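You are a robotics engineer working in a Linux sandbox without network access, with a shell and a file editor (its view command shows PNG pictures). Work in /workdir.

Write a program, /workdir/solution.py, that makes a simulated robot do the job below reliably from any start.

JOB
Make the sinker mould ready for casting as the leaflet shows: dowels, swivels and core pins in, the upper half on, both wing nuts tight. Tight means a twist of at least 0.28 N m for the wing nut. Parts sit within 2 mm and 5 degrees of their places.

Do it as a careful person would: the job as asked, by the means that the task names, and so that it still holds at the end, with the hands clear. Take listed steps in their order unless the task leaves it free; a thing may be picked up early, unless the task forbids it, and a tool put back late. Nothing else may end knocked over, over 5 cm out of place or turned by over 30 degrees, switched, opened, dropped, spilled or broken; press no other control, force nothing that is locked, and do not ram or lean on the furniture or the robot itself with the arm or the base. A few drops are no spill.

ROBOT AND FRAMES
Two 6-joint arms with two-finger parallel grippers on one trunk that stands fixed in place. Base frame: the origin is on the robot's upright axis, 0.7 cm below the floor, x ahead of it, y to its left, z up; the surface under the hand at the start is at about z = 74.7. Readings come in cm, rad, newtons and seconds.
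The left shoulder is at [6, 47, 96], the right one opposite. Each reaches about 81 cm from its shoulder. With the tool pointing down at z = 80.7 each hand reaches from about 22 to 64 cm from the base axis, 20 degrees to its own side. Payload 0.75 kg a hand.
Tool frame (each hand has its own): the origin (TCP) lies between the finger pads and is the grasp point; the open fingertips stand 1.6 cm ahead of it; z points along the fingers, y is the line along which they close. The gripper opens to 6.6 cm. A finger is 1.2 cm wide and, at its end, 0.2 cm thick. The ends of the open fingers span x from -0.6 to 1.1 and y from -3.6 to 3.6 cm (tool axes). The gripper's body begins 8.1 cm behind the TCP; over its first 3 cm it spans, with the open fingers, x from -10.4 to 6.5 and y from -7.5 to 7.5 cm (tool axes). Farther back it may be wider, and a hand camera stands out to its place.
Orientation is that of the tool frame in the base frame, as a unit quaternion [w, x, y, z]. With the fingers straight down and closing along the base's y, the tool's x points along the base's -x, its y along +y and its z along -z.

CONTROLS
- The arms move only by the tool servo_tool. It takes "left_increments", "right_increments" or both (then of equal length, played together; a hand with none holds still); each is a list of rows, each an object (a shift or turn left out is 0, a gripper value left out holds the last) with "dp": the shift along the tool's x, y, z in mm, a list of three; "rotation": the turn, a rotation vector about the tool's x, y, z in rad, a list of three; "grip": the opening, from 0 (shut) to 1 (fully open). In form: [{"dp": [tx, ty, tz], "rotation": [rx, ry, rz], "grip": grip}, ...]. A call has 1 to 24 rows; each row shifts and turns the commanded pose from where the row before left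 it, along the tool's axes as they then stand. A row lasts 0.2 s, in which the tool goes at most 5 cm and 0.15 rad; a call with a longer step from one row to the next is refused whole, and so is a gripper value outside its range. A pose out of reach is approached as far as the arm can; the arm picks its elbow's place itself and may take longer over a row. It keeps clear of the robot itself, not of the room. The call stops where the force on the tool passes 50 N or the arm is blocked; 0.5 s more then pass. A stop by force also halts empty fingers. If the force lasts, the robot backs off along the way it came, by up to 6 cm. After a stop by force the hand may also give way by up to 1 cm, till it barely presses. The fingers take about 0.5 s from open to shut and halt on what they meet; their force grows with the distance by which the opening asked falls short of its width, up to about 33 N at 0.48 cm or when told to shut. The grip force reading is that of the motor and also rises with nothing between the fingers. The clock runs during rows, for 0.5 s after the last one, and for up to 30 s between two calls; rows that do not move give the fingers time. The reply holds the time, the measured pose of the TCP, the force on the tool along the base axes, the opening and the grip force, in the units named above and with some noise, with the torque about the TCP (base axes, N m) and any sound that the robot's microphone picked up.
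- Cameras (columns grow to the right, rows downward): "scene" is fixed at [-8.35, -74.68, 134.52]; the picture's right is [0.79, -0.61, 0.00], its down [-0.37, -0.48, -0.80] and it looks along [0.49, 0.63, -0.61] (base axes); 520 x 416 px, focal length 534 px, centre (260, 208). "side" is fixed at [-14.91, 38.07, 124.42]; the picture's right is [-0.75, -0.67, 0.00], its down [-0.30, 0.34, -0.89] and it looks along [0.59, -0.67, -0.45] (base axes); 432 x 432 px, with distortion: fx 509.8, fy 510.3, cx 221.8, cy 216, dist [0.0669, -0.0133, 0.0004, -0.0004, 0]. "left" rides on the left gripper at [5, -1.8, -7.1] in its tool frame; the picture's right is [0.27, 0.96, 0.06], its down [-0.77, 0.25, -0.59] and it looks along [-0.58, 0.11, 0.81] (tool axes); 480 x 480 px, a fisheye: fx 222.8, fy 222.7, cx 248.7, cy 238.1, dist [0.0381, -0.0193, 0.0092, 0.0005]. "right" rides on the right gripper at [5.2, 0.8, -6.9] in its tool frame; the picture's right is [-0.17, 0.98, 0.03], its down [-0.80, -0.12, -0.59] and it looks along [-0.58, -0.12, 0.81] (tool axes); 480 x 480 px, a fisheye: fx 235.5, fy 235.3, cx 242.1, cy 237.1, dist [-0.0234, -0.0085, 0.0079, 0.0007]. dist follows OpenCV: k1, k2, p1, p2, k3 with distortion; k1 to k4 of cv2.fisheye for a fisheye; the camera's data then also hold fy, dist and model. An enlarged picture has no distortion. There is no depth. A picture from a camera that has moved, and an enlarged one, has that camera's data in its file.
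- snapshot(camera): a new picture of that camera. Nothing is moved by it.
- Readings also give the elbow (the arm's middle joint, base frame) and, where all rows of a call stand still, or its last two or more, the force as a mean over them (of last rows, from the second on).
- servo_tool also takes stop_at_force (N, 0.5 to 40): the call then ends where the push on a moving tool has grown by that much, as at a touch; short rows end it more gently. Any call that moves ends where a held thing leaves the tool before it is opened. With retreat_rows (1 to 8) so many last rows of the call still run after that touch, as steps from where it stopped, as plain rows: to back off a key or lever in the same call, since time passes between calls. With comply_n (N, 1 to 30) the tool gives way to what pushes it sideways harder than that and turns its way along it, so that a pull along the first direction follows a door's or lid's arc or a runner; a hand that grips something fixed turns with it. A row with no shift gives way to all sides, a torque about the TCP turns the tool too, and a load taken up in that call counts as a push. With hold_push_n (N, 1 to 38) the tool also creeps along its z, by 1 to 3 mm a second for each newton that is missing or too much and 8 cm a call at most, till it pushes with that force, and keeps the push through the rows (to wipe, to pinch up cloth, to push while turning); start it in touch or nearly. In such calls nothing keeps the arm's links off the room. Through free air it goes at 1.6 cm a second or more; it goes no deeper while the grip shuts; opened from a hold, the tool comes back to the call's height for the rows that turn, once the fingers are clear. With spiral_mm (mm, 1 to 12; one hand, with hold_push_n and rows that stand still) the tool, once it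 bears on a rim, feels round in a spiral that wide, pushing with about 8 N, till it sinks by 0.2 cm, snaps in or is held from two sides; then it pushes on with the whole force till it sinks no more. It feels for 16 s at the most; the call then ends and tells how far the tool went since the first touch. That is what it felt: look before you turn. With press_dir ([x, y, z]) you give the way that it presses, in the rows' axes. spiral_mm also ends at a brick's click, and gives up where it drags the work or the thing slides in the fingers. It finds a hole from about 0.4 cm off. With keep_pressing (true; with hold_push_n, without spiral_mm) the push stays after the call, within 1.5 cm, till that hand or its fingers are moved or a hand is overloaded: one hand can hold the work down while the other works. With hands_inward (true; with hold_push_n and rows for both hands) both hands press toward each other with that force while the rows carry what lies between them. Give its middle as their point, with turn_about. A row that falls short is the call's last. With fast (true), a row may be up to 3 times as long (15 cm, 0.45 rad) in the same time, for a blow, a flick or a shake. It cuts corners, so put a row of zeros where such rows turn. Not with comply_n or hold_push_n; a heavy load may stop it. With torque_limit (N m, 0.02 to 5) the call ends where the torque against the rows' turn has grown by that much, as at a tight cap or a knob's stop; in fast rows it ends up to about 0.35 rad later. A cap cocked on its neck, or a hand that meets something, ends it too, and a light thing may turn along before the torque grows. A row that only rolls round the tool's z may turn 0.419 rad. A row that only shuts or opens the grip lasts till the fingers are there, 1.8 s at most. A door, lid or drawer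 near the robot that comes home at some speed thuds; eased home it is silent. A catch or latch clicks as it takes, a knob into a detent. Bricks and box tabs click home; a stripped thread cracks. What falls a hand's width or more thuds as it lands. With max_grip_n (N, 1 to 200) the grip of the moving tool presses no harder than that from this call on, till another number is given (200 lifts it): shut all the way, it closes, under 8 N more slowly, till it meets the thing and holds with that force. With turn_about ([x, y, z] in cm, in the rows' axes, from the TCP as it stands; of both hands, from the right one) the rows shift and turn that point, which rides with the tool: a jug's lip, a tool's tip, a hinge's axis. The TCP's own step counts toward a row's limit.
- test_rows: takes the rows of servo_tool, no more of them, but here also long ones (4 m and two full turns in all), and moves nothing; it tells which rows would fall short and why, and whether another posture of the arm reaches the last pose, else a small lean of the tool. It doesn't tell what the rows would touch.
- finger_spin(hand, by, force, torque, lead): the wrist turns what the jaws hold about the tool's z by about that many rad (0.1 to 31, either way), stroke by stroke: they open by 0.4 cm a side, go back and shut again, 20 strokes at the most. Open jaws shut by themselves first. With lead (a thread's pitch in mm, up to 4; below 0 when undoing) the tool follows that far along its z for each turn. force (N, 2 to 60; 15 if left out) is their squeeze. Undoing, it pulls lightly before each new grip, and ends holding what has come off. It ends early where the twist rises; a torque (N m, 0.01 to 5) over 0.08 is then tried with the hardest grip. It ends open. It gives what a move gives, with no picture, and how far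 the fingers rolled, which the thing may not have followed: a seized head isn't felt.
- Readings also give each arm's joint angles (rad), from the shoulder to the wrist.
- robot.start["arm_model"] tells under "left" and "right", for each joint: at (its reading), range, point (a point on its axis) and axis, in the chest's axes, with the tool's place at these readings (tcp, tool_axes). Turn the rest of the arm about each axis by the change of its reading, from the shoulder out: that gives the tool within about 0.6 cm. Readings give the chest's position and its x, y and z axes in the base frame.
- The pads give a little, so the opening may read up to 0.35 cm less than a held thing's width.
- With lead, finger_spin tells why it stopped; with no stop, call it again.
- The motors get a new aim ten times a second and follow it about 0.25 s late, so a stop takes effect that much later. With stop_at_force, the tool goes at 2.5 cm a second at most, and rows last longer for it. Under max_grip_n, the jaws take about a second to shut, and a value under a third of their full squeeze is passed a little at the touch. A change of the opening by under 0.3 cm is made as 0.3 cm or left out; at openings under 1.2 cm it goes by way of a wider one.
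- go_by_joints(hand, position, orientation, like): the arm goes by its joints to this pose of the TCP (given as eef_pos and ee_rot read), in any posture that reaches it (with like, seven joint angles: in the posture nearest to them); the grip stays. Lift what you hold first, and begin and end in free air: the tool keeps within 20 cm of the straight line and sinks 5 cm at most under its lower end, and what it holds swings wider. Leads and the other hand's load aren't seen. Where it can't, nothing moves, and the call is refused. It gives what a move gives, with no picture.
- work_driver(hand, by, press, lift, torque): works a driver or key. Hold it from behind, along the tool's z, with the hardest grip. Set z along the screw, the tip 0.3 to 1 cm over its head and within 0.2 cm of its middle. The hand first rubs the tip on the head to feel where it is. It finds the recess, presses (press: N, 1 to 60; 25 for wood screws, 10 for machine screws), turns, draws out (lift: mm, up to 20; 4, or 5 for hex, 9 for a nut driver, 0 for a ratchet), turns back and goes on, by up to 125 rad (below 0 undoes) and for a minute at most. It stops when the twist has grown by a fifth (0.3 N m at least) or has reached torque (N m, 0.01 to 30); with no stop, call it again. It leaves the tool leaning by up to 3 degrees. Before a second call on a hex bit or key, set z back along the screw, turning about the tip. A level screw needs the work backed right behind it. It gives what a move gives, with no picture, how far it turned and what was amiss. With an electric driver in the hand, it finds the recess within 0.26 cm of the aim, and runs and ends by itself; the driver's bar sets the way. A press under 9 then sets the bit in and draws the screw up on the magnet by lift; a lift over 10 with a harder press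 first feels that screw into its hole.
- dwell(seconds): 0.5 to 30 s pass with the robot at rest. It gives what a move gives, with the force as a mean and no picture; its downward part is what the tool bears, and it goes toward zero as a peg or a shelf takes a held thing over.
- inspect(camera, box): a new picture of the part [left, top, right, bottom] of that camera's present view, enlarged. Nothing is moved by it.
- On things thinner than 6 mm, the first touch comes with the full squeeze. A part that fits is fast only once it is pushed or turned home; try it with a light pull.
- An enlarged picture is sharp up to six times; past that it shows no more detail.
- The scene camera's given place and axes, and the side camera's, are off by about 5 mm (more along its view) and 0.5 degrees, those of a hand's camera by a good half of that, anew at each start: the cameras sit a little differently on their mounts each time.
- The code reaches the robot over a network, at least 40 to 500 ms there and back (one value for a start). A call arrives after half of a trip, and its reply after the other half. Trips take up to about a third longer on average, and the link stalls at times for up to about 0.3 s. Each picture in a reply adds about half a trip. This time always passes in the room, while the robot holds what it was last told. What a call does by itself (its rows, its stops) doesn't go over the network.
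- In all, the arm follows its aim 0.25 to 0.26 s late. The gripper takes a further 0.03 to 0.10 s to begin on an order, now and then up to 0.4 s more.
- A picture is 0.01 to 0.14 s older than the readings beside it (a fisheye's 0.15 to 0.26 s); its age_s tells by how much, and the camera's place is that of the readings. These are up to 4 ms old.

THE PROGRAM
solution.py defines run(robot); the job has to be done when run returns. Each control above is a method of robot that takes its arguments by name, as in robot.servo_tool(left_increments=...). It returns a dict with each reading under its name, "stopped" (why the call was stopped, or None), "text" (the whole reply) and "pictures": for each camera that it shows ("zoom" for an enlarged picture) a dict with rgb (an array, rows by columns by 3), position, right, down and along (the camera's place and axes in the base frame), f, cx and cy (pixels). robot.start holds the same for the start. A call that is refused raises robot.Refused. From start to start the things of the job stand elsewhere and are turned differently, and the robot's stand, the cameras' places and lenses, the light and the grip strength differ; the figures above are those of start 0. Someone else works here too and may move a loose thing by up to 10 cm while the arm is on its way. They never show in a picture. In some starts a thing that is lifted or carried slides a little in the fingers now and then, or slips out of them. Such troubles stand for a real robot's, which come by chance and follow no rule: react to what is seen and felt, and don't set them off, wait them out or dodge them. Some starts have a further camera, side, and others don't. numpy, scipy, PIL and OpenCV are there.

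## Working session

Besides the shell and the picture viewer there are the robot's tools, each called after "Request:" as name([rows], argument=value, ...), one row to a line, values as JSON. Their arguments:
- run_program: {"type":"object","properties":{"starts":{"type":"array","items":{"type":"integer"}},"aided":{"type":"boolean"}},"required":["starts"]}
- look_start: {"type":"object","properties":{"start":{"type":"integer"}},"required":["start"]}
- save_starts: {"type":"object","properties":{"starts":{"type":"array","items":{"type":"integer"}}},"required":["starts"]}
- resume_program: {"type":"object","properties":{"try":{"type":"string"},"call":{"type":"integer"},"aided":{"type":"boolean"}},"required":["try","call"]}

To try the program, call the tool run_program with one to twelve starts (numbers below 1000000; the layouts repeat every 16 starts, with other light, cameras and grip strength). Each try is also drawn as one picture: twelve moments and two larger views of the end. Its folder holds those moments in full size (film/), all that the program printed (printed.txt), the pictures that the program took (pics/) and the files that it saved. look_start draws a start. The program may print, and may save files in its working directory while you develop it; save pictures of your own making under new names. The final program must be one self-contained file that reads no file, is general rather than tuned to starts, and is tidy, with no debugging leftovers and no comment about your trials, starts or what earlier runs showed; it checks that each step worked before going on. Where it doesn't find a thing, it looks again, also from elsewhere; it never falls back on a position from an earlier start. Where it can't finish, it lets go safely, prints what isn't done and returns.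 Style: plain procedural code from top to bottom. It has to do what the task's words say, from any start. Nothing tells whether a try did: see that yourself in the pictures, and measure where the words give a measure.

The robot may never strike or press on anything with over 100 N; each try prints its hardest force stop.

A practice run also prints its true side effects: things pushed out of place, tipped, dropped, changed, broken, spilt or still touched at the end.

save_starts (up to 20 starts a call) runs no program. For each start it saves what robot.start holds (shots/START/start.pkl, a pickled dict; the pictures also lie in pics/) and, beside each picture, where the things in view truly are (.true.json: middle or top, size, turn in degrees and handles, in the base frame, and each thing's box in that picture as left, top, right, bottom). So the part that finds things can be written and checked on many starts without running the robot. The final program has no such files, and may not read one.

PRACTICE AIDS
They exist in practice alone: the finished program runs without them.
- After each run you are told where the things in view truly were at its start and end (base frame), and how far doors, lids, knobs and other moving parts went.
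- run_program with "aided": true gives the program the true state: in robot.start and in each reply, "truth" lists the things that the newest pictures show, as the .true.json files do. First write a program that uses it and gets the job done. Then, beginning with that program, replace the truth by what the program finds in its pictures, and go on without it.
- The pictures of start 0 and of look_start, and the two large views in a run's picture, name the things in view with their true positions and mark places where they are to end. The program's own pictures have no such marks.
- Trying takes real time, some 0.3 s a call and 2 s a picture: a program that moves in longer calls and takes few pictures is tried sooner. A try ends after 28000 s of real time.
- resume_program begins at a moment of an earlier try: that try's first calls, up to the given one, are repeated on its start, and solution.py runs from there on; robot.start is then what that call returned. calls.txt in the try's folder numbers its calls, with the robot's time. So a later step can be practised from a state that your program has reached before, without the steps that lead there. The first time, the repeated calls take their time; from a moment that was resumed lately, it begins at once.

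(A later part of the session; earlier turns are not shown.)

```bash
cd /workdir && cat show.py dev.py; sed -n 60,100p src/d_shapes.py; sed -n 125,159p src/d_shapes.py; head -3 runs/049_start39/calls.txt; ls runs/049_start39
```

```text
"""show.py run sel cols size [callers] : montage of looks with fitted outlines; sel = lo-hi or a,b,c ; several 'run:sel' joined by +"""
from dv import *
def pics(run,sel,only=None):
    run=glob.glob('runs/'+run)[0]
    L=dev.load(run); fits={}
    for e in L:
        if e[1]=='note' and 'fit' in e[2]: fits.setdefault(e[2]['fit'],[]).append(e[2])
    ims=[]; first=open(run+"/out.txt").readline(); n0=int(first[1:first.index("]")]) if "restored" in first else 0
    ok=lambda n:any(int(s.split('-')[0])<=n<=int(s.split('-')[-1]) for s in sel.split(','))
    for x in views(run):
        if x.by!='side_view' and ok(x.n+n0) and (not only or x.by in only):
            v=V(x); f=sorted(fits.get(x.n,[]),key=lambda f:-f['share'])[:2 if x.by=='scan' else 1]
            ims.append(draw(v,[(getattr(sol,g['outline']),g['pose']) for g in f if g['share']>0],text=f"{run.split('start')[1]}:{x.n+n0} {x.hand[0]} {x.by} "+' '.join('%.2f'%g['share'] for g in f)))
    return ims
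if __name__=='__main__':
    a=sys.argv; ims=sum((pics(s.split(':')[0].replace('/','_start'),s.split(':')[1],a[4:]) for s in a[1].split('+')),[])
    print(len(ims)); mont(ims[:30],'tmp/a.png',int(a[2]),int(a[3]))
"""Development helpers: recording proxy."""
import pickle, time, numpy as np, cv2
LIMIT=[1600]
class Rec:
    def __init__(s, robot, fn='log.pkl'):
        s._r=robot; s.start=robot.start; s.Refused=robot.Refused; s._f=open(fn,'wb'); s.n=0
        s._dump('start',{},robot.start,0)
    def _dump(s,name,kw,r,dt):
        r=dict(r); r['pictures']={c:{k:v for k,v in p.items() if k!='rgb'} for c,p in r.get('pictures',{}).items()}
        pickle.dump((s.n,name,kw,r,dt),s._f); s._f.flush()
    def note(s,**kw): pickle.dump((s.n,'note',kw,{},0),s._f); s._f.flush()
    def __getattr__(s,name):
        f=getattr(s._r,name)
        def g(**kw):
            t=time.time(); s.n+=1
            if s.n>LIMIT[0]: raise SystemError('call limit')
            try: r=f(**kw)
            except s.Refused as e:
                s._dump(name,kw,{'refused':str(e)},time.time()-t); raise
            s._dump(name,kw,r,time.time()-t)
            for p in r.get('pictures',{}).values(): p['n']=s.n
            s.last=r
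            return r
        return g

import glob, os
class Lazy(dict):
    def __missing__(s,k):
        if k=='rgb': return cv2.imread(s['file'])[:,:,::-1].copy()
        raise KeyError(k)
def load(run):
    if not os.path.isdir(str(run)): run=glob.glob('/workdir/runs/%03d_*'%int(run))[0]
    out=[]; f=open(run+'/log.pkl','rb')
    files=sorted((int(os.path.basename(x).split('_')[0]),os.path.basename(x)[:-4].split('_')[1],x) for x in glob.glob(run+'/pics/*.png'))
    by={}
    for n,c,x in files: by.setdefault(c,[]).append(x)
    while True:
        try: e=pickle.load(f)
        except Exception: break
        for c,p in list(e[3].get('pictures',{}).items()):
            p=Lazy(p); p['file']=by[c].pop(0) if by.get(c) else None; p['n']=e[0]; e[3]['pictures'][c]=p
        out.append(e)
    return out

def leaflet_outline(eye):
    foot, top, other_foot, other_top = LEAFLET / world.size
    return np.r_[line(foot, other_foot, 80), line(foot, .7 * foot + .3 * top, 16),
                 line(other_foot, .7 * other_foot + .3 * other_top, 16)]


def turned(axis, *profile):
    """Corner points of a round body, from pairs of a place along the axis and the radius there."""
    rings = [arc([0, 0, place], radius, radius, 40)[:, :3] for place, radius in profile]
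    return np.roll(np.vstack(rings), axis - 2, axis=1)


def silhouette(eye, solids, spacing, sign=0):
    """The outer edge of several convex bodies."""
    across = unit(np.cross(eye, [.01, .02, 1]))
    plane = np.array([across, np.cross(unit(eye), across)]).T
    loops, edges = [], []
    for solid in solids:
        flat = solid @ plane / (1 - solid @ eye / (eye @ eye))[:, None]
        order = cv2.convexHull(flat.astype(np.float32), returnPoints=False).ravel()
        loops.append(np.c_[solid, flat][np.r_[order, order[0]]])
    for loop in loops:
        sides = np.diff(loop, axis=0)
        lengths = np.r_[0, np.cumsum(norm(sides[:, 3:], axis=1))]
        marks = np.interp(np.arange(spacing / 2, lengths[-1], spacing), lengths, np.arange(len(loop)) * .9999)
        points = loop[marks.astype(int)] + sides[marks.astype(int)] * (marks % 1)[:, None]
        shown = np.ones(len(marks), bool)
        for other in loops:
            if other is not loop:
                normals = unit(np.diff(other[:, [4, 3]], axis=0) * [1, -1])
                shown &= (points[:, 3:] @ normals.T - (other[1:, 3:] * normals).sum(1)).max(1) > .03
        edges.append(np.c_[points[:, :3], unit(sides[marks.astype(int), :3]), np.full(len(marks), sign)][shown])
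    return np.vstack(edges)


DOWEL = [turned(2, (-1.5, .28), (-1.38, .395), (1.38, .395), (1.5, .28))]
BARREL = [turned(1, (-.8, .25), (-.52, .41), (0, .435), (.52, .41), (.8, .25))]
PIN = [turned(1, (-1.5, .55), (-1.33, .7), (1.33, .7), (1.5, .55)), turned(1, (1.5, .15), (6.8, .15))]
WING = np.array([[x, y, z]
                 for x, z in ((.7, .35), (1.39, .72), (1.88, 1.42), (1.81, 1.9), (1.41, 2), (1, 1.6), (.62, .95))
    return np.r_[rings + wire, rings - wire, silhouette(eye, BARREL, .15)]


def pin_outline(eye):
    return silhouette(eye, PIN, .17)


def pin_ends_outline(eye):
    """Handle and tip alone: near the mould the shiny rod is easily confused with the grooves."""
    rod = silhouette(eye, [turned(1, (6.5, .15), (6.8, .15))], .04)
    return np.r_[silhouette(eye, PIN[:1], .14), rod[rod[:, 1] > 6.79]]


def nut_outline(eye):
    ends = [arc([0, 0, z], radius, radius, 24) for z, radius in ((1, .4), (1, .675), (0, .4), (0, .85))
            if unit(eye)[2] * (z - .5) > .1]
    return np.vstack([silhouette(eye, NUT, .15)] + ends)


def lid_outline(eye):
    edge = [arc([x, .2, LID], .75, .75, 14) for x in (-5.8, -2.9, 0, 2.9, 5.8)]
    for end in (-1, 1):
        edge += [arc([8.5 * end, 0, LID], .44, .44, 16, -1), arc([7.3 * end, 1.9, LID], .41, .41, 16, -1)]
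        for x, y, middle, long, short in ((9.8, 2.8, 0, 40, 14), (6.5, .58, -1.95, 20, 4)):
            edge += [line([-x, middle + y * end, LID], [x, middle + y * end, LID], long),
                     line([x * end, middle - y, LID], [x * end, middle + y, LID], short)]
    return np.vstack(edge)


def closed_outline(eye):
    studs = [edge for x in (-8.5, 8.5)
             for edge in (flanks(eye, [x, 0, LID], [x, 0, 3], .4, 6), arc([x, 0, STUD_TOP], .3, .3, 16))]
    return np.vstack([lid_outline(eye)] + studs)


1 4.0 s servo_tool
2 9.0 s servo_tool
3 9.3 s inspect
calls.txt
ck_589_win.pkl
ck_625_win.pkl
ck_661_win.pkl
ck_665_win.pkl
film
film.png
log.pkl
out.txt
pics
printed.txt
solution.py
```

```bash
cd /workdir && ls && wc -l src/* && cat src/i_plan*
```

```text
G.pkl
__pycache__
bak
build.sh
calls.py
dev.py
devrun.py
devtail.py
dv.py
e1.py
e2.py
e3.py
e4.py
e5.py
ed.py
final.sh
fits.pkl
fits2.pkl
fr.py
layouts.pkl
lays.py
lc.sh
lg.sh
lib0.py
lint.py
mont.py
off.py
ov.sh
pics
plot.py
rough.pkl
runs
shares.py
shots
show.py
slips.py
sol.py
solution.py
src
start0
t1.py
t10.py
t11.py
t12.py
t13.py
t14.py
t15.py
t16.py
t17.py
t2.py
t3.py
t4.py
t5.py
t6.py
t7.py
t8.py
t9.py
tmp
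tplan.py
tq.py
tr.py
vis0.py
x0.py
x1.py
x2.py
x3.py
x4.py
x5.py
x6.py
x7.py
x8.py
x9.py
   89 src/a_head.py
  242 src/b_arm.py
  165 src/c_see.py
  159 src/d_shapes.py
   75 src/e_room.py
  145 src/f_calib.py
   79 src/g_kinds.py
  177 src/h_survey.py
  166 src/i_plan.py
  170 src/j_hands.py
  257 src/k_put.py
  129 src/l_main.py
 1853 total
# ---------------------------------------------------------------- choosing arm, grip and way

def obstacles(arm, but, bench=True):
    """Boxes round the bench, the lower half with its three round hollows, and all parts but one."""
    fixed = [([-11.6, -5.8, -9], [11.6, 3.2, PLATE]), ([-9.8, -2.8, -9], [9.8, 2.8, -.9]),
             ([-9.8, -2.8, -9], [9.8, -.9, 0]), ([-9.8, 1.15, -9], [9.8, 2.8, 0])]
    fixed += [([-99, -99, -9], [99, 99, BENCH])] * bench
    for end in (-1, 1):
        fixed += [([2.9 * end - 1.85, -2.8, -9], [2.9 * end + 1.85, 2.8, 0]),
                  ([8.32 * end - 1.48, -2.8, -9], [8.32 * end + 1.48, 2.8, 0]),
                  ([2.9 * end - .49, -5.4, -9], [2.9 * end + .49, -3.8, -.74]),
                  ([8.5 * end - .38, -.38, -9], [8.5 * end + .38, .38, STUD_TOP])]
    return (walls(arm) + [box(np.eye(4), *np.multiply(ends, world.size)) for ends in fixed]
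            + [own for part in world.parts if part is not but for own in boxes_of(part)])


def stud_room(poses, openings):
    """How far the tops of the studs stay from the wide upper part of the fingers."""
    x, y, z = np.moveaxis(swept(inv(poses), grid([-8.5, 8.5], [0], [STUD_TOP]) * world.size), -1, 0)
    depth = np.minimum(TIP - z, 7.8)
    return np.max([abs(x) - .42 * depth, abs(y) - openings[:, None] / 2 - .47 * depth, 5 - depth], axis=0).min(1) - .3


def effort(arm, part, poses, openings):
    """How awkward each tool pose at this part is; infinite where it is out of reach or the hand does not fit."""
    costs, good = np.full(len(poses), np.inf), (poses[:, 2, 2] < -.4) & (abs(poses[:, 2, 1]) < .36)
    if good.any():
        good[good] = np.minimum(leeway(solve(arm, poses[good])), leeway(solve(arm, raised(poses[good], 4)))) > 0
    if good.any():
        poses, boxes = poses[good], obstacles(arm, part)
        joints, body = solve(arm, raised(poses, 2)), distances(swept(poses, BODY), boxes).min(1)
        fingers = np.hstack([swept(poses @ frame(np.outer(np.minimum(openings[good], JAW), [0, side / 2, 0])),
                                   finger(0, side, (0, .5, 1, 1.5, 2.1, 2.8, 3.6, 4.5, 6), 3)) for side in (-1, 1)])
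        near = [other for other in boxes if distances(poses[0, :3, 3], [other]) < 7]
        overlap = np.maximum(-np.minimum(distances(fingers, near).min(1) + .04, stud_room(poses, openings[good])), 0)
        costs[good] = (4 * np.maximum(1.05 - joints[:, 2], 0) ** 2 + 40 * np.maximum(joints[:, 1] - 1.03, 0) ** 2
                       + .3 * np.maximum(abs(joints[:, 5]) - 2.3, 0) + 12 * poses[:, 2, 1] ** 2
                       + sum(1.5 * (norm(poses - failed, axis=(1, 2)) < .8) for failed in world.failed)
                       + 2 * np.maximum(.6 - distances(fingers + .7 * UP, near).min(1), 0) ** 2
                       + np.maximum(1 - body, 0) + 8 * (overlap > 0) + 20 * overlap
                       + np.where((overlap < .25) & (body > .16), 0, np.inf))
    return costs


def stations(arm, part, poses, holds, openings, twist=0.):
    """For each hold, the effort and the tool pose of the easiest way to have the part at one of these poses, with
    room to turn it on by `twist`."""
    poses = np.array(poses)[:, None]
    tools, later = (((poses @ spin(2, angle) @ part.kind.turns)[:, :, None] @ holds).reshape(-1, 4, 4)
                    for angle in (0, twist))
    openings = np.resize(openings, len(tools))
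    costs = effort(arm, part, tools, openings)
    if twist:
        costs = np.maximum(costs, effort(arm, part, later, openings))
        costs[abs(solve(arm, later) - solve(arm, tools)).max(1) > 2.5] = np.inf
    best = costs.reshape(-1, len(holds)).argmin(0) * len(holds) + np.arange(len(holds))
    return costs[best], tools[best]


def bulk(kind):
    """Points all through the box round a part."""
    points = np.vstack(kind.solids)
    return grid(*(np.linspace(low, high, 2 + int(high - low)) for low, high in zip(points.min(0), points.max(0))))


def draw_in(arm, part, pose):
    """The upper half is too heavy to lift far from the shoulder.  Gives the effort of first drawing it nearer over
    the bench, and the best direction for that."""
    away = outward(arm, pose[:3, 3])
    excess = norm(away) - 54 / world.size
    if part.kind is not world.lid or excess < -4:
        return 0., -unit(away)
    options = []
    for angle in np.radians([0, -20, 20, -40, 40, -55, 55]):
        way, length = apply(spin(2, angle), -unit(away)), (excess + 4) / np.cos(angle)
        points = apply(pose, bulk(part.kind) + .3 * UP) + np.linspace(.2, 1, 5)[:, None, None] * length * way
        room = distances(points, obstacles(arm, part, bench=False)).min()
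        options.append((.15 * length + min(length / 4, 1) * (np.clip(1.2 - room, 0, 1.2) + 3 * (room < 0)), way))
    return min(options, key=lambda option: option[0])


def free_poses(part):
    """Poses on bare spots of the bench, where a part can be put down to be taken anew.  A fallen wing nut may be set
    on the edge of its foot, from where it rights itself."""
    kind, room, poses = part.kind, bare_bench(part), []
    spots = grid(np.arange(-12, 13, 2), np.arange(-12, 13, 2), [0])
    rests = kind.rests[:1]
    if abs(part.pose[2, 2]) < .7:
        rests = rests + kind.fallen[:1] + [raised(spin(0, .5), .42 * world.size)] * (kind is world.nut)
    taken = [box(np.eye(4), [-12.5, -7, -9], [12.5, 99, 9]), *obstacles(world.arms[0], part, bench=False)]
    for wanted in apply(world.base, [[30, 0, 0], [31, 11, 0], [31, -11, 0], [36, 22, 0], [36, -22, 0]]):
        for rest in (headings(360, 30)[:, None] @ rests).reshape(-1, 4, 4):
            options = frame(spots + [*wanted[:2], BENCH * world.size]) @ rest
            points = swept(options, bulk(kind))
            cells = np.clip(points * 4 + 240.5, 0, 480).astype(int)
            clear = np.minimum(room[cells[..., 0], cells[..., 1]], distances(points, taken)).min(1)
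            best = np.argmax(8 * np.minimum(clear, 2.8) - norm(spots, axis=1))
            if clear[best] > 1.4:
                poses.append(options[best])
    return poses


def reaching(part, pose, grips):
    """Efforts and tool poses, by arm and grip, for having a part that lies at this pose."""
    return map(np.array, zip(*(stations(arm, part, [pose], grips, part.kind.openings) for arm in world.arms)))


def taking(part, pose):
    """Efforts and tool poses, by arm and grip, for lifting a part from this pose."""
    costs, tools = reaching(part, pose, part.kind.grips)
    return costs + part.kind.costs + [[draw_in(arm, part, pose)[0]] for arm in world.arms], tools


def seating(part, seat):
    """Efforts and tool poses, by arm and grip, for having a part at its seat, which takes an exact grip."""
    kind = part.kind
    poses, twist = (seat @ headings(180, 15), -FIRST_TURN) if kind is world.nut else ([raised(seat, kind.drop)], 0.)
    costs, tools = map(np.array, zip(*(stations(arm, part, poses, kind.holds, kind.widths + .5, twist)
                                       for arm in world.arms)))
    return costs + 4 * np.maximum(kind.costs - 1.7, 0), tools


def plan(part, seat, aside=False):
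    """The first leg of the easiest way to the seat, which may lead over bare spots where the part is taken anew."""
    kind = part.kind
    lifting, starts = taking(part, part.pose)
    ahead, ends = (column[None] for column in seating(part, seat))
    if lifting.min() < np.inf and (aside or (lifting + ahead).min() > lifting.min() + RELAY):
        spots = free_poses(part) or [part.pose]
        putting, tools = map(np.array, zip(*(reaching(part, pose, kind.holds) for pose in spots)))
        again = np.array([taking(part, pose)[0] for pose in spots])
        final, ends = ahead, np.r_[ends, tools]
        for _ in range(2):
            ahead = np.r_[final, putting + RELAY + (again + ahead.min(0)).min((1, 2))[:, None, None]]
        ahead[0] += np.inf if aside else 0
    totals = lifting + ahead
    if totals.min() == np.inf:
        forget(part)
        raise Trouble(f'no hand can bring the {kind.name} to its place')
    end, side, grip = np.unravel_index(totals.argmin(), totals.shape)
    print('PLAN', kind.name, world.arms[side].hand, totals.min().round(2), 'final' if end == 0 else 'relay', kind.widths[grip].round(2), solve(world.arms[side], starts[side, grip]).round(2), solve(world.arms[side], ends[end, side, grip]).round(2), ends[end, side, grip][:2, 3].round(1))  #DEV
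    return SimpleNamespace(arm=world.arms[side], hold=kind.holds[grip], width=kind.widths[grip], final=end == 0,
                           opening=kind.openings[grip], start=starts[side, grip], end=ends[end, side, grip])


def loose(kind):
    return [part for part in world.parts if part.kind is kind and part.seat is None]


def empty_seats(kind):
    return [seat for seat in kind.seats if not any(part.seat is seat for part in world.parts)]


def pair_up(kind):
    """The loose part and the empty seat to do next, such that the others are left easy too.  A part that lies on the
    mould comes first."""
    parts = [part for part in loose(kind) if floor(part.pose[:3, 3]) > BENCH * world.size] or loose(kind)
    seats = empty_seats(kind)
    at_seats = [seating(parts[0], seat)[0] for seat in seats]
    costs = np.minimum([[(lifting + cost).min() for cost in at_seats]
                        for lifting in (taking(part, part.pose)[0] for part in parts)], 4)
    costs += np.minimum(np.min(at_seats, axis=(1, 2)), 9) / 100
    row, column = min(zip(*linear_sum_assignment(costs)), key=lambda pair: costs[pair])
    return parts[row], seats[column]
```

```bash
cd /workdir && cat src/k_put* src/l_main*
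```

```text
# ---------------------------------------------------------------- putting each kind of part in its place

def leaning(arm, point, tip, bend):
    """A pose for `tip` at this point, with the tool leaning outward just enough to leave the elbow bent."""
    away = outward(arm, point)
    for tilt in np.radians(np.arange(4, 50, 2)):
        pose = frame(point) @ spin(2, np.arctan2(away[1], away[0])) @ spin(1, np.pi - tilt)
        if solve(arm, raised(pose, 2) @ inv(tip))[2] > bend and solve(arm, pose @ inv(tip))[1] < 1.85 - bend:
            break
    return pose


def at_height(goal, pose):
    return raised(goal, pose[2, 3] - goal[2, 3])


def feel_in(arm, goal, end, depth, force):
    """Sink the held part's `end` into a hole or onto a stud, to this depth or force.  Where it lands on the rim, lift
    it and try a little aside."""
    for aside in np.r_[np.zeros((2, 3)), ring(np.zeros(3), .13)[::4], ring(np.zeros(3), .22)[1::3]]:
        aim, focus = frame(aside) @ goal, arm.focus @ end
        glide(arm, raised(aim, .6) @ inv(focus))
        settle(arm, raised(aim, .3), .07, .2, .02, .1, focus)
        glide(arm, raised(aim, -.1) @ inv(focus), .4)
        for height in (-.15, -.45):
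            settle(arm, raised(aim, height), .07, .12, .03, .1, focus, 4)
        for push in range(4, force + 4, 3):
            sunk = goal[2, 3] - (tool_now(arm) @ focus)[2, 3]
            if sunk > depth or push > force or bearing(arm) > (force if sunk > .15 else 13):
                break
            press(arm, raised(aim, -sunk - .1), push, focus)
        if sunk > .24:
            return
        ease(arm)
        lift(arm, 2.2)
        check_hold(arm)
    raise Trouble(f'the {arm.held.kind.name} does not go in')


def push_down(arm, top):
    """Push a dowel down with the shut fingertips until it sinks no more, unless they slide off it."""
    tip = frame([.5, 0, TIP])
    aim = leaning(arm, top, tip, .82)
    arm.opening = 0
    travel(arm, solve(arm, raised(aim, 1.5) @ inv(tip)))
    glide(arm, raised(aim, .6) @ inv(tip))
    settle(arm, raised(aim, .5), .09, .25, .03, .1, tip)
    glide(arm, raised(aim, -.1) @ inv(tip), .4)
    force = 8
    for _ in range(12):
        before = tool_now(arm) @ tip
        now = press(arm, raised(at_height(aim, before), -.05), force, tip)
        if norm(offset(now, aim)[:2]) > .5 or not 1.1 < now[2, 3] < top[2] + .6:
            break
        if bearing(arm) > 27:
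            firm = bearing(arm) > 35
            if sway(arm, 7, tip) or firm and (tool_now(arm) @ tip)[2, 3] > before[2, 3] - .05:
                break
        force = min(force + np.clip(.5 * (38 - bearing(arm)), -2, 12 if force < 28 else 3), 46)
    ease(arm)
    lift(arm, 3)


def put_dowel(arm, goal):
    """Start a dowel in its hole with the fingers round it."""
    feel_in(arm, goal, frame(-UP * 1.5 * world.size * np.sign(goal[2, 2])), .9, 20)
    ease(arm)
    let_go(arm, 1)


def dowel_top(arm, hole, slants):
    """Look from above and from the side where the top of a dowel stands over its hole; None if none shows."""
    views = [side_view(arm, grid([-1, 1], [-1, 1], [0, 3]) + hole, slanted) for slanted in slants]
    half = 1.5 * world.size * UP
    first, _ = spot(views[0], dowel_top_outline, [frame(hole + .5 * UP)], .55, .05, [.2, .2, .01, .01, .01, .01])
    tops = [cast(views[0], apply(first, half), height) for height in np.arange(1.4, 3, .15)]
    pose, share = max((fit(views, dowel_top_outline, frame(top, np.cross(UP, unit(top - hole))) @ frame(-half),
                           [.1, .1, .3, .04, .04, .01]) for top in tops), key=lambda found: found[1])
    print(' top', apply(pose, half) - hole, round(share, 2), (apply(pose, half)[2] - DOWEL_TOP * world.size).round(2), tru(SimpleNamespace(kind=world.dowel), pose, views[1]))  #DEV
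    return apply(pose, half) if share > .45 else None


def drive_home(arm, part, seat):
    """Push a dowel that stands in its hole until it is seen to be home."""
    for attempt in range(5):
        tops = (dowel_top(arm, seat[:3, 3], slants) for slants in ((.1, .8), (.25, .65), (0, .5)))
        top = next((top for top in tops if top is not None), None)
        if top is None:
            forget(part)
            break
        if attempt and top[2] < DOWEL_TOP * world.size + .08 + .02 * attempt:
            return True
        push_down(arm, top)
    raise Trouble('the dowel is not home')


def lay_in(arm, goal):
    """Lay a swivel or a core pin into its groove, as deep as the fingers may go.  A swivel has to be right over the
    groove, or it rolls off its edge.  A pin comes down with its handle well in front of the mould."""
    front = np.array([0, -1., 0]) * (arm.held.kind is world.pin)
    ahead, aim, boxes = frame(.33 * front) @ goal, frame(.09 * front) @ goal, obstacles(arm, arm.held)

    def fits(height, wider):
        fingers = gripper(gap_now(arm) + wider, (0, .5, 1, 2, 3), 3)
        return distances(apply(raised(aim, height) @ inv(arm.focus), fingers), boxes).min() > .03

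    for lenience in (1, 1.3, 1.8, 2.5):
        drop = next((height for height in np.arange(0, .56, .04) if fits(height, .2)), .56)
        wider = next((wider for wider in (1.4, 1.2, 1, .85) if fits(drop + .04, wider)), .7)
        carry(arm, raised(ahead, 1.1))
        settle(arm, raised(ahead, .85), .07, .15, .02, .012, arm.focus)
        carry(arm, raised(ahead, .6 * drop + .1), .4)
        across = np.array([.06, .045] if front.any() else [.028, .06])
        if settle(arm, raised(aim, .02 + drop), across * lenience, .08 * lenience, .03, .015, arm.focus):
            print(' release', offset(goal, held_pose(arm)), drop, wider)  #DEV
            return let_go(arm, wider)
        ease(arm)
        lift(arm, 2.5)
        check_hold(arm)
    raise Trouble(f'the {arm.held.kind.name} does not go into its groove')


def sits(arm, part, seat):
    """Look whether a swivel or a core pin sits in its groove, a pin with its handle clear of where the upper half comes
    down.  One that is not to be seen near it is forgotten."""
    kind = part.kind
    part.pose = min(part.pose @ kind.turns, key=lambda pose: norm(rotvec(pose)))
    if not pinpoint(arm, part):
        forget(part)
        raise Trouble(f'the {kind.name} is not in its groove')
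    error = offset(seat, part.pose) * [1, 1, .6, 1, .6 * (kind is world.swivel), 1]
    print(' sits', kind.name, offset(seat, part.pose))  #DEV
    aside = abs(corners(kind, part.pose) - corners(kind, seat))[:, 0].max()
    return aside < .22 and norm(error[:3]) < .16 and norm(error[3:]) < .08 and (kind is world.swivel or error[1] < .035)


def put_lid(arm, goal):
    """Lower the upper half over studs and dowels.  Where it comes to rest on them, rub it to and fro until it drops."""
    top = STUD_TOP * world.size
    arm.tare += bearing(arm)
    carry(arm, raised(goal, top + .8))
    check_hold(arm)
    settle(arm, raised(goal, top + .3), .07, .25, .008, .005, arm.focus, 8)
    rubs = 0
    for _ in range(30):
        height = held_pose(arm)[2, 3]
        carry(arm, raised(goal, height - .5), .3)
        print('  down', offset(goal, held_pose(arm)), F(arm))  #DEV
        if bearing(arm) > 3.5 and held_pose(arm)[2, 3] > height - .25:
            height = held_pose(arm)[2, 3]
            if height < .25 or height < .8 and rubs > 8:
                break
            stroke = apply(spin(2, np.pi / 2 * rubs + np.pi / 4 * (rubs // 2)), [.3 + .02 * rubs, 0, 0])
            rub(arm, frame(np.outer([1, -1, 1, -1, 0], stroke)) @ raised(goal, height), 3, arm.focus)
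            check_hold(arm)
            rubs += 1
    ease(arm)
    let_go(arm, 1.5)


def closed(arm, part, seat):
    """Look whether the upper half is down on the lower one."""
    go_look(arm, UP, 26, .6)
    view = look(arm, corners(world.lid, seat, 1))
    part.pose, share = fit([view], lid_outline, part.pose, [.1, .1, .3, .05, .05, .02])
    print(' lid', offset(seat, part.pose), round(share, 2))  #DEV
    if share < .6 or part.pose[2, 3] > .2:
        raise Trouble('the upper half is not down')
    return True


def put_nut(arm, goal):
    """Set a wing nut on its stud and start it on the thread."""
    feel_in(arm, goal, np.eye(4), .45, 8)
    turn = at_height(goal, held_pose(arm)) @ spin(2, -np.linspace(0, 2 * FIRST_TURN, 17))
    efforts = effort(arm, arm.held, raised(turn, .4) @ inv(arm.focus), np.full(17, gap_now(arm) + .6))
    rub(arm, turn[:max(8, np.minimum.accumulate(efforts < 2).sum())], 2, arm.focus, 1)
    ease(arm)
    let_go(arm, 1)


def see_nut(arm, part, stud):
    """Look how a wing nut stands on its stud."""
    place = [*stud[:2], part.pose[2, 3]]
    view = look(arm, grid([-2.2, 2.2], [-2.2, 2.2], [-.5, 2.3]) + place)
    pose, share = spot(view, nut_outline, frame(place) @ headings(180, 6), .4, .08, [.06, .06, .3, .01, .01, .2])
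    print(' nut', pose[:3, 3] - [*stud[:2], 0], round(np.degrees(yaw_of(pose))), round(share, 2))  #DEV
    if share > .45:
        part.pose = frame([*stud[:2], max((pose[2, 3] + place[2]) / 2, LID * world.size)], UP * yaw_of(pose))
    return share > .45


def twist_now(arm, stud):
    """The torque with which the hand turns about this stud, clockwise from above."""
    force, moment = (arm.base[:3, :3] @ world.reply[arm.hand + name] for name in ('_wrist_force', '_moment'))
    return (moment + np.cross(tool_now(arm)[:3, 3] - stud, force) / 100)[2]


def back_off(arm, stud):
    """Roll the jaws back off the wings in small steps.  Tells whether they got clear without meeting the other side."""
    for _ in range(3 + int(max(twist_now(arm, stud), 0) / .2)):
        roll(arm, -.08, .05)
        print('  back', joints_now(arm)[5], F(arm), round(twist_now(arm, stud), 2), gap_now(arm))  #DEV
        if twist_now(arm, stud) < -.13:
            roll(arm, .1, .05)
            return False
    return True


def tighten(arm, part, seat):
    """Run a wing nut down, half a turn a stroke, with the jaws loosely astride its wings, so that the tool may lean.
    Tells whether it came tight, rather than spinning on top of the thread."""
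    stud, hub, needed = seat[:3, 3], frame([0, 0, TIP - .4]), TIGHT
    aim = leaning(arm, stud + UP, hub, .65)

    def posture(height):
        joints = solve(arm, raised(aim, part.pose[2, 3] + 1.1 * world.size + height - aim[2, 3]) @ inv(hub))
        return np.r_[joints[:5], joints_now(arm)[5]]

    def astride():
        return norm(offset(tool_at(arm, posture(0)) @ hub, tool_now(arm) @ hub)[:3]) < .85

    make_way(arm)
    arm.opening = 2.15 * world.size
    travel(arm, posture(2.6), 1)
    for stroke in range(30):
        if not see_nut(arm, part, stud):
            roll(arm, -np.sign(arm.sign * joints_now(arm)[5]))
            if not see_nut(arm, part, stud):
                forget(part)
                raise Trouble('the wing nut is not on its stud')
        if stroke > 6 and part.pose[2, 3] > stud[2] - .6:
            return False
        wing, angle = tool_now(arm)[:3, :3].T @ part.pose[:3, 0], arm.sign * joints_now(arm)[5]
        start = (angle + np.arctan2(wing[1], wing[0]) + 2.9) % np.pi - 2.9
        low = part.pose[2, 3] < LID * world.size + .25
        roll(arm, start - angle)
        follow(arm, np.array([posture(1.3), posture(0)]), 1)
        settle(arm, tool_at(arm, posture(0)) @ hub, .25, .22, .05, .2, hub, 5)
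        resists = roll(arm, 2.9 - start, .1 if low else .4, torque_limit=.2) or twist_now(arm, stud) > .2
        print('  rolled', round(start, 2), joints_now(arm)[5], offset(tool_at(arm, posture(0)) @ hub, tool_now(arm) @ hub)[:3], F(arm), gap_now(arm))  #DEV
        while resists and astride() and twist_now(arm, stud) < needed and arm.sign * arm.aim[5] < 2.85:
            if roll(arm, .15, .05):
                break
            print('  twist', joints_now(arm)[5], offset(tool_at(arm, posture(0)) @ hub, tool_now(arm) @ hub)[:3], F(arm), round(twist_now(arm, stud), 2), gap_now(arm))  #DEV
        tight = low and twist_now(arm, stud) >= needed
        if low and resists:
            tight, needed = back_off(arm, stud) and tight, max(needed - .04, .43)
        elif roll(arm, -.7):
            roll(arm, -.2)
        follow(arm, np.array([posture(1.3), posture(2.6)]), 1.5, 1)
        if tight:
            return True
        part.pose[2, 3] -= .06
    raise Trouble('the wing nut does not come tight')


# ---------------------------------------------------------------- the job

# For each kind: how high over its seat it is brought, how it is put in, and how it is finished and checked.
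STEPS = {'dowel': (3.6, put_dowel, drive_home), 'swivel': (2.6, lay_in, sits), 'core pin': (3, lay_in, sits),
         'upper half': (6, put_lid, closed), 'wing nut': (2, put_nut, tighten)}


def seat_under(part):
    """The empty seat at which a part is, if any."""
    return next((seat for seat in empty_seats(part.kind)
                 if norm(offset(seat, part.pose)[:2]) < .9 and offset(seat, part.pose)[2] < 3), None)


def put_back(arm):
    """Put the held part down where it came from; or where it is, if it is nearly down or on the studs."""
    part, here = arm.held, held_pose(arm)[:3, 3]
    if here[2] < floor(here) + part.kind.rests[0][2, 3] + (STUD_TOP if part.kind is world.lid else 1.3):
        let_go(arm, 1)
    else:
        convey(arm, raised(part.pose, 3))
        with suppress(Trouble):
            check_hold(arm)
        set_down(arm, part.pose)


def recover():
    """After a mishap: take off any push, put back what is still held and get the hands clear."""
    for arm in world.arms:
        if arm.held and gap_now(arm) > .05:
            with suppress(Trouble):
                ease(arm)
                put_back(arm)
        if arm.held:
            arm.held.pose = held_pose(arm)
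            if seat_under(arm.held) is None:
                forget(arm.held)
        arm.held, arm.tare = None, 0.
        if tool_now(arm)[2, 3] < 8:
            with suppress(Trouble):
                ease(arm)
                set_jaws(arm, gap_now(arm) + 1)
                lift(arm, 4)


def bring(part, seat, aside=False):
    """Take a part to its seat, or one leg of the way there."""
    kind, leg = part.kind, plan(part, seat, aside)
    arm, goal = leg.arm, raised(leg.end @ inv(leg.hold), -kind.drop * leg.final)
    height, put, _ = STEPS[kind.name] if leg.final else (3, set_down, None)
    grasp(part, leg)
    if kind is world.lid:
        heave(arm, draw_in(arm, part, part.pose)[1], way_over(arm, raised(goal, height))[0, 2, 3] + 1)
    else:
        lift(arm, 3)
    check_hold(arm, leg.final)
    convey(arm, raised(goal, height))
    check_hold(arm, leg.final)
    put(arm, mould_here(arm) @ goal if leg.final and kind is not world.lid else goal)


def hemmed_in(kind):
    """A part for a later step that would be hard to take once this kind is in place."""
    real, rest = world.parts, [part for part in world.parts if part.kind is not kind]
    others = [part for part in rest if part.seat is None and norm(part.pose[:2, 3]) < 25]
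    now = [taking(part, part.pose)[0].min() for part in others]
    world.parts = rest + [SimpleNamespace(kind=kind, pose=seat) for seat in kind.seats]
    later = [taking(part, part.pose)[0].min() for part in others]
    world.parts = real
    return next((part for part, before, after in zip(others, now, later) if after > before + 2), None)


def advance(kind):
    """Do the next thing toward having all parts of this kind in place."""
    survey(world.last_seen, True)
    if not loose(kind):
        raise Stuck(f'no loose {kind.name} is to be seen')
    for part in loose(kind):
        seat = seat_under(part)
        if seat is not None and STEPS[kind.name][2](arms_for(seat[:3, 3])[0], part, seat):
            part.seat, part.pose = seat, part.pose if kind is world.nut else seat
            return
    hemmed = hemmed_in(kind)
    if hemmed:
        return bring(hemmed, hemmed.kind.seats[0], aside=True)
    for inner in (world.swivel, world.pin) if kind is world.lid else ():
        for part in world.parts:
            part.seat = None if part.kind is inner else part.seat
        fill(inner)
    bring(*pair_up(kind))


def fill(kind):
    """Put all parts of one kind in place."""
    for _ in range(10 + 6 * len(kind.seats)):
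        if not empty_seats(kind):
            return
        checkpoint(kind.name[:3])  #DEV
        try:
            advance(kind)
        except (Trouble, world.robot.Refused) as trouble:
            print('Mishap:', trouble)
            recover()
    raise Stuck(f'not every {kind.name} is in place')


def prepare():
    find_mould()
    for arm in sorted(world.arms, key=lambda arm: norm(tool_now(arm)[:3, 3])):
        calibrate(arm)
    make_kinds()
    find_leaflet()
    world.last_seen = np.array([6., -6, 0])
    checkpoint('cal')  #DEV
    survey(world.last_seen, False)


def run(robot):
    begin(robot)
    try:
        prepare()
        for kind in world.kinds:
            fill(kind)
        print('The mould is ready for casting.')
    except (Trouble, Stuck, robot.Refused) as trouble:
        print('Not done:', trouble)
    for arm in world.arms * 2:
        arm.opening = JAW
        with suppress(Trouble, robot.Refused):
            park(arm)
```

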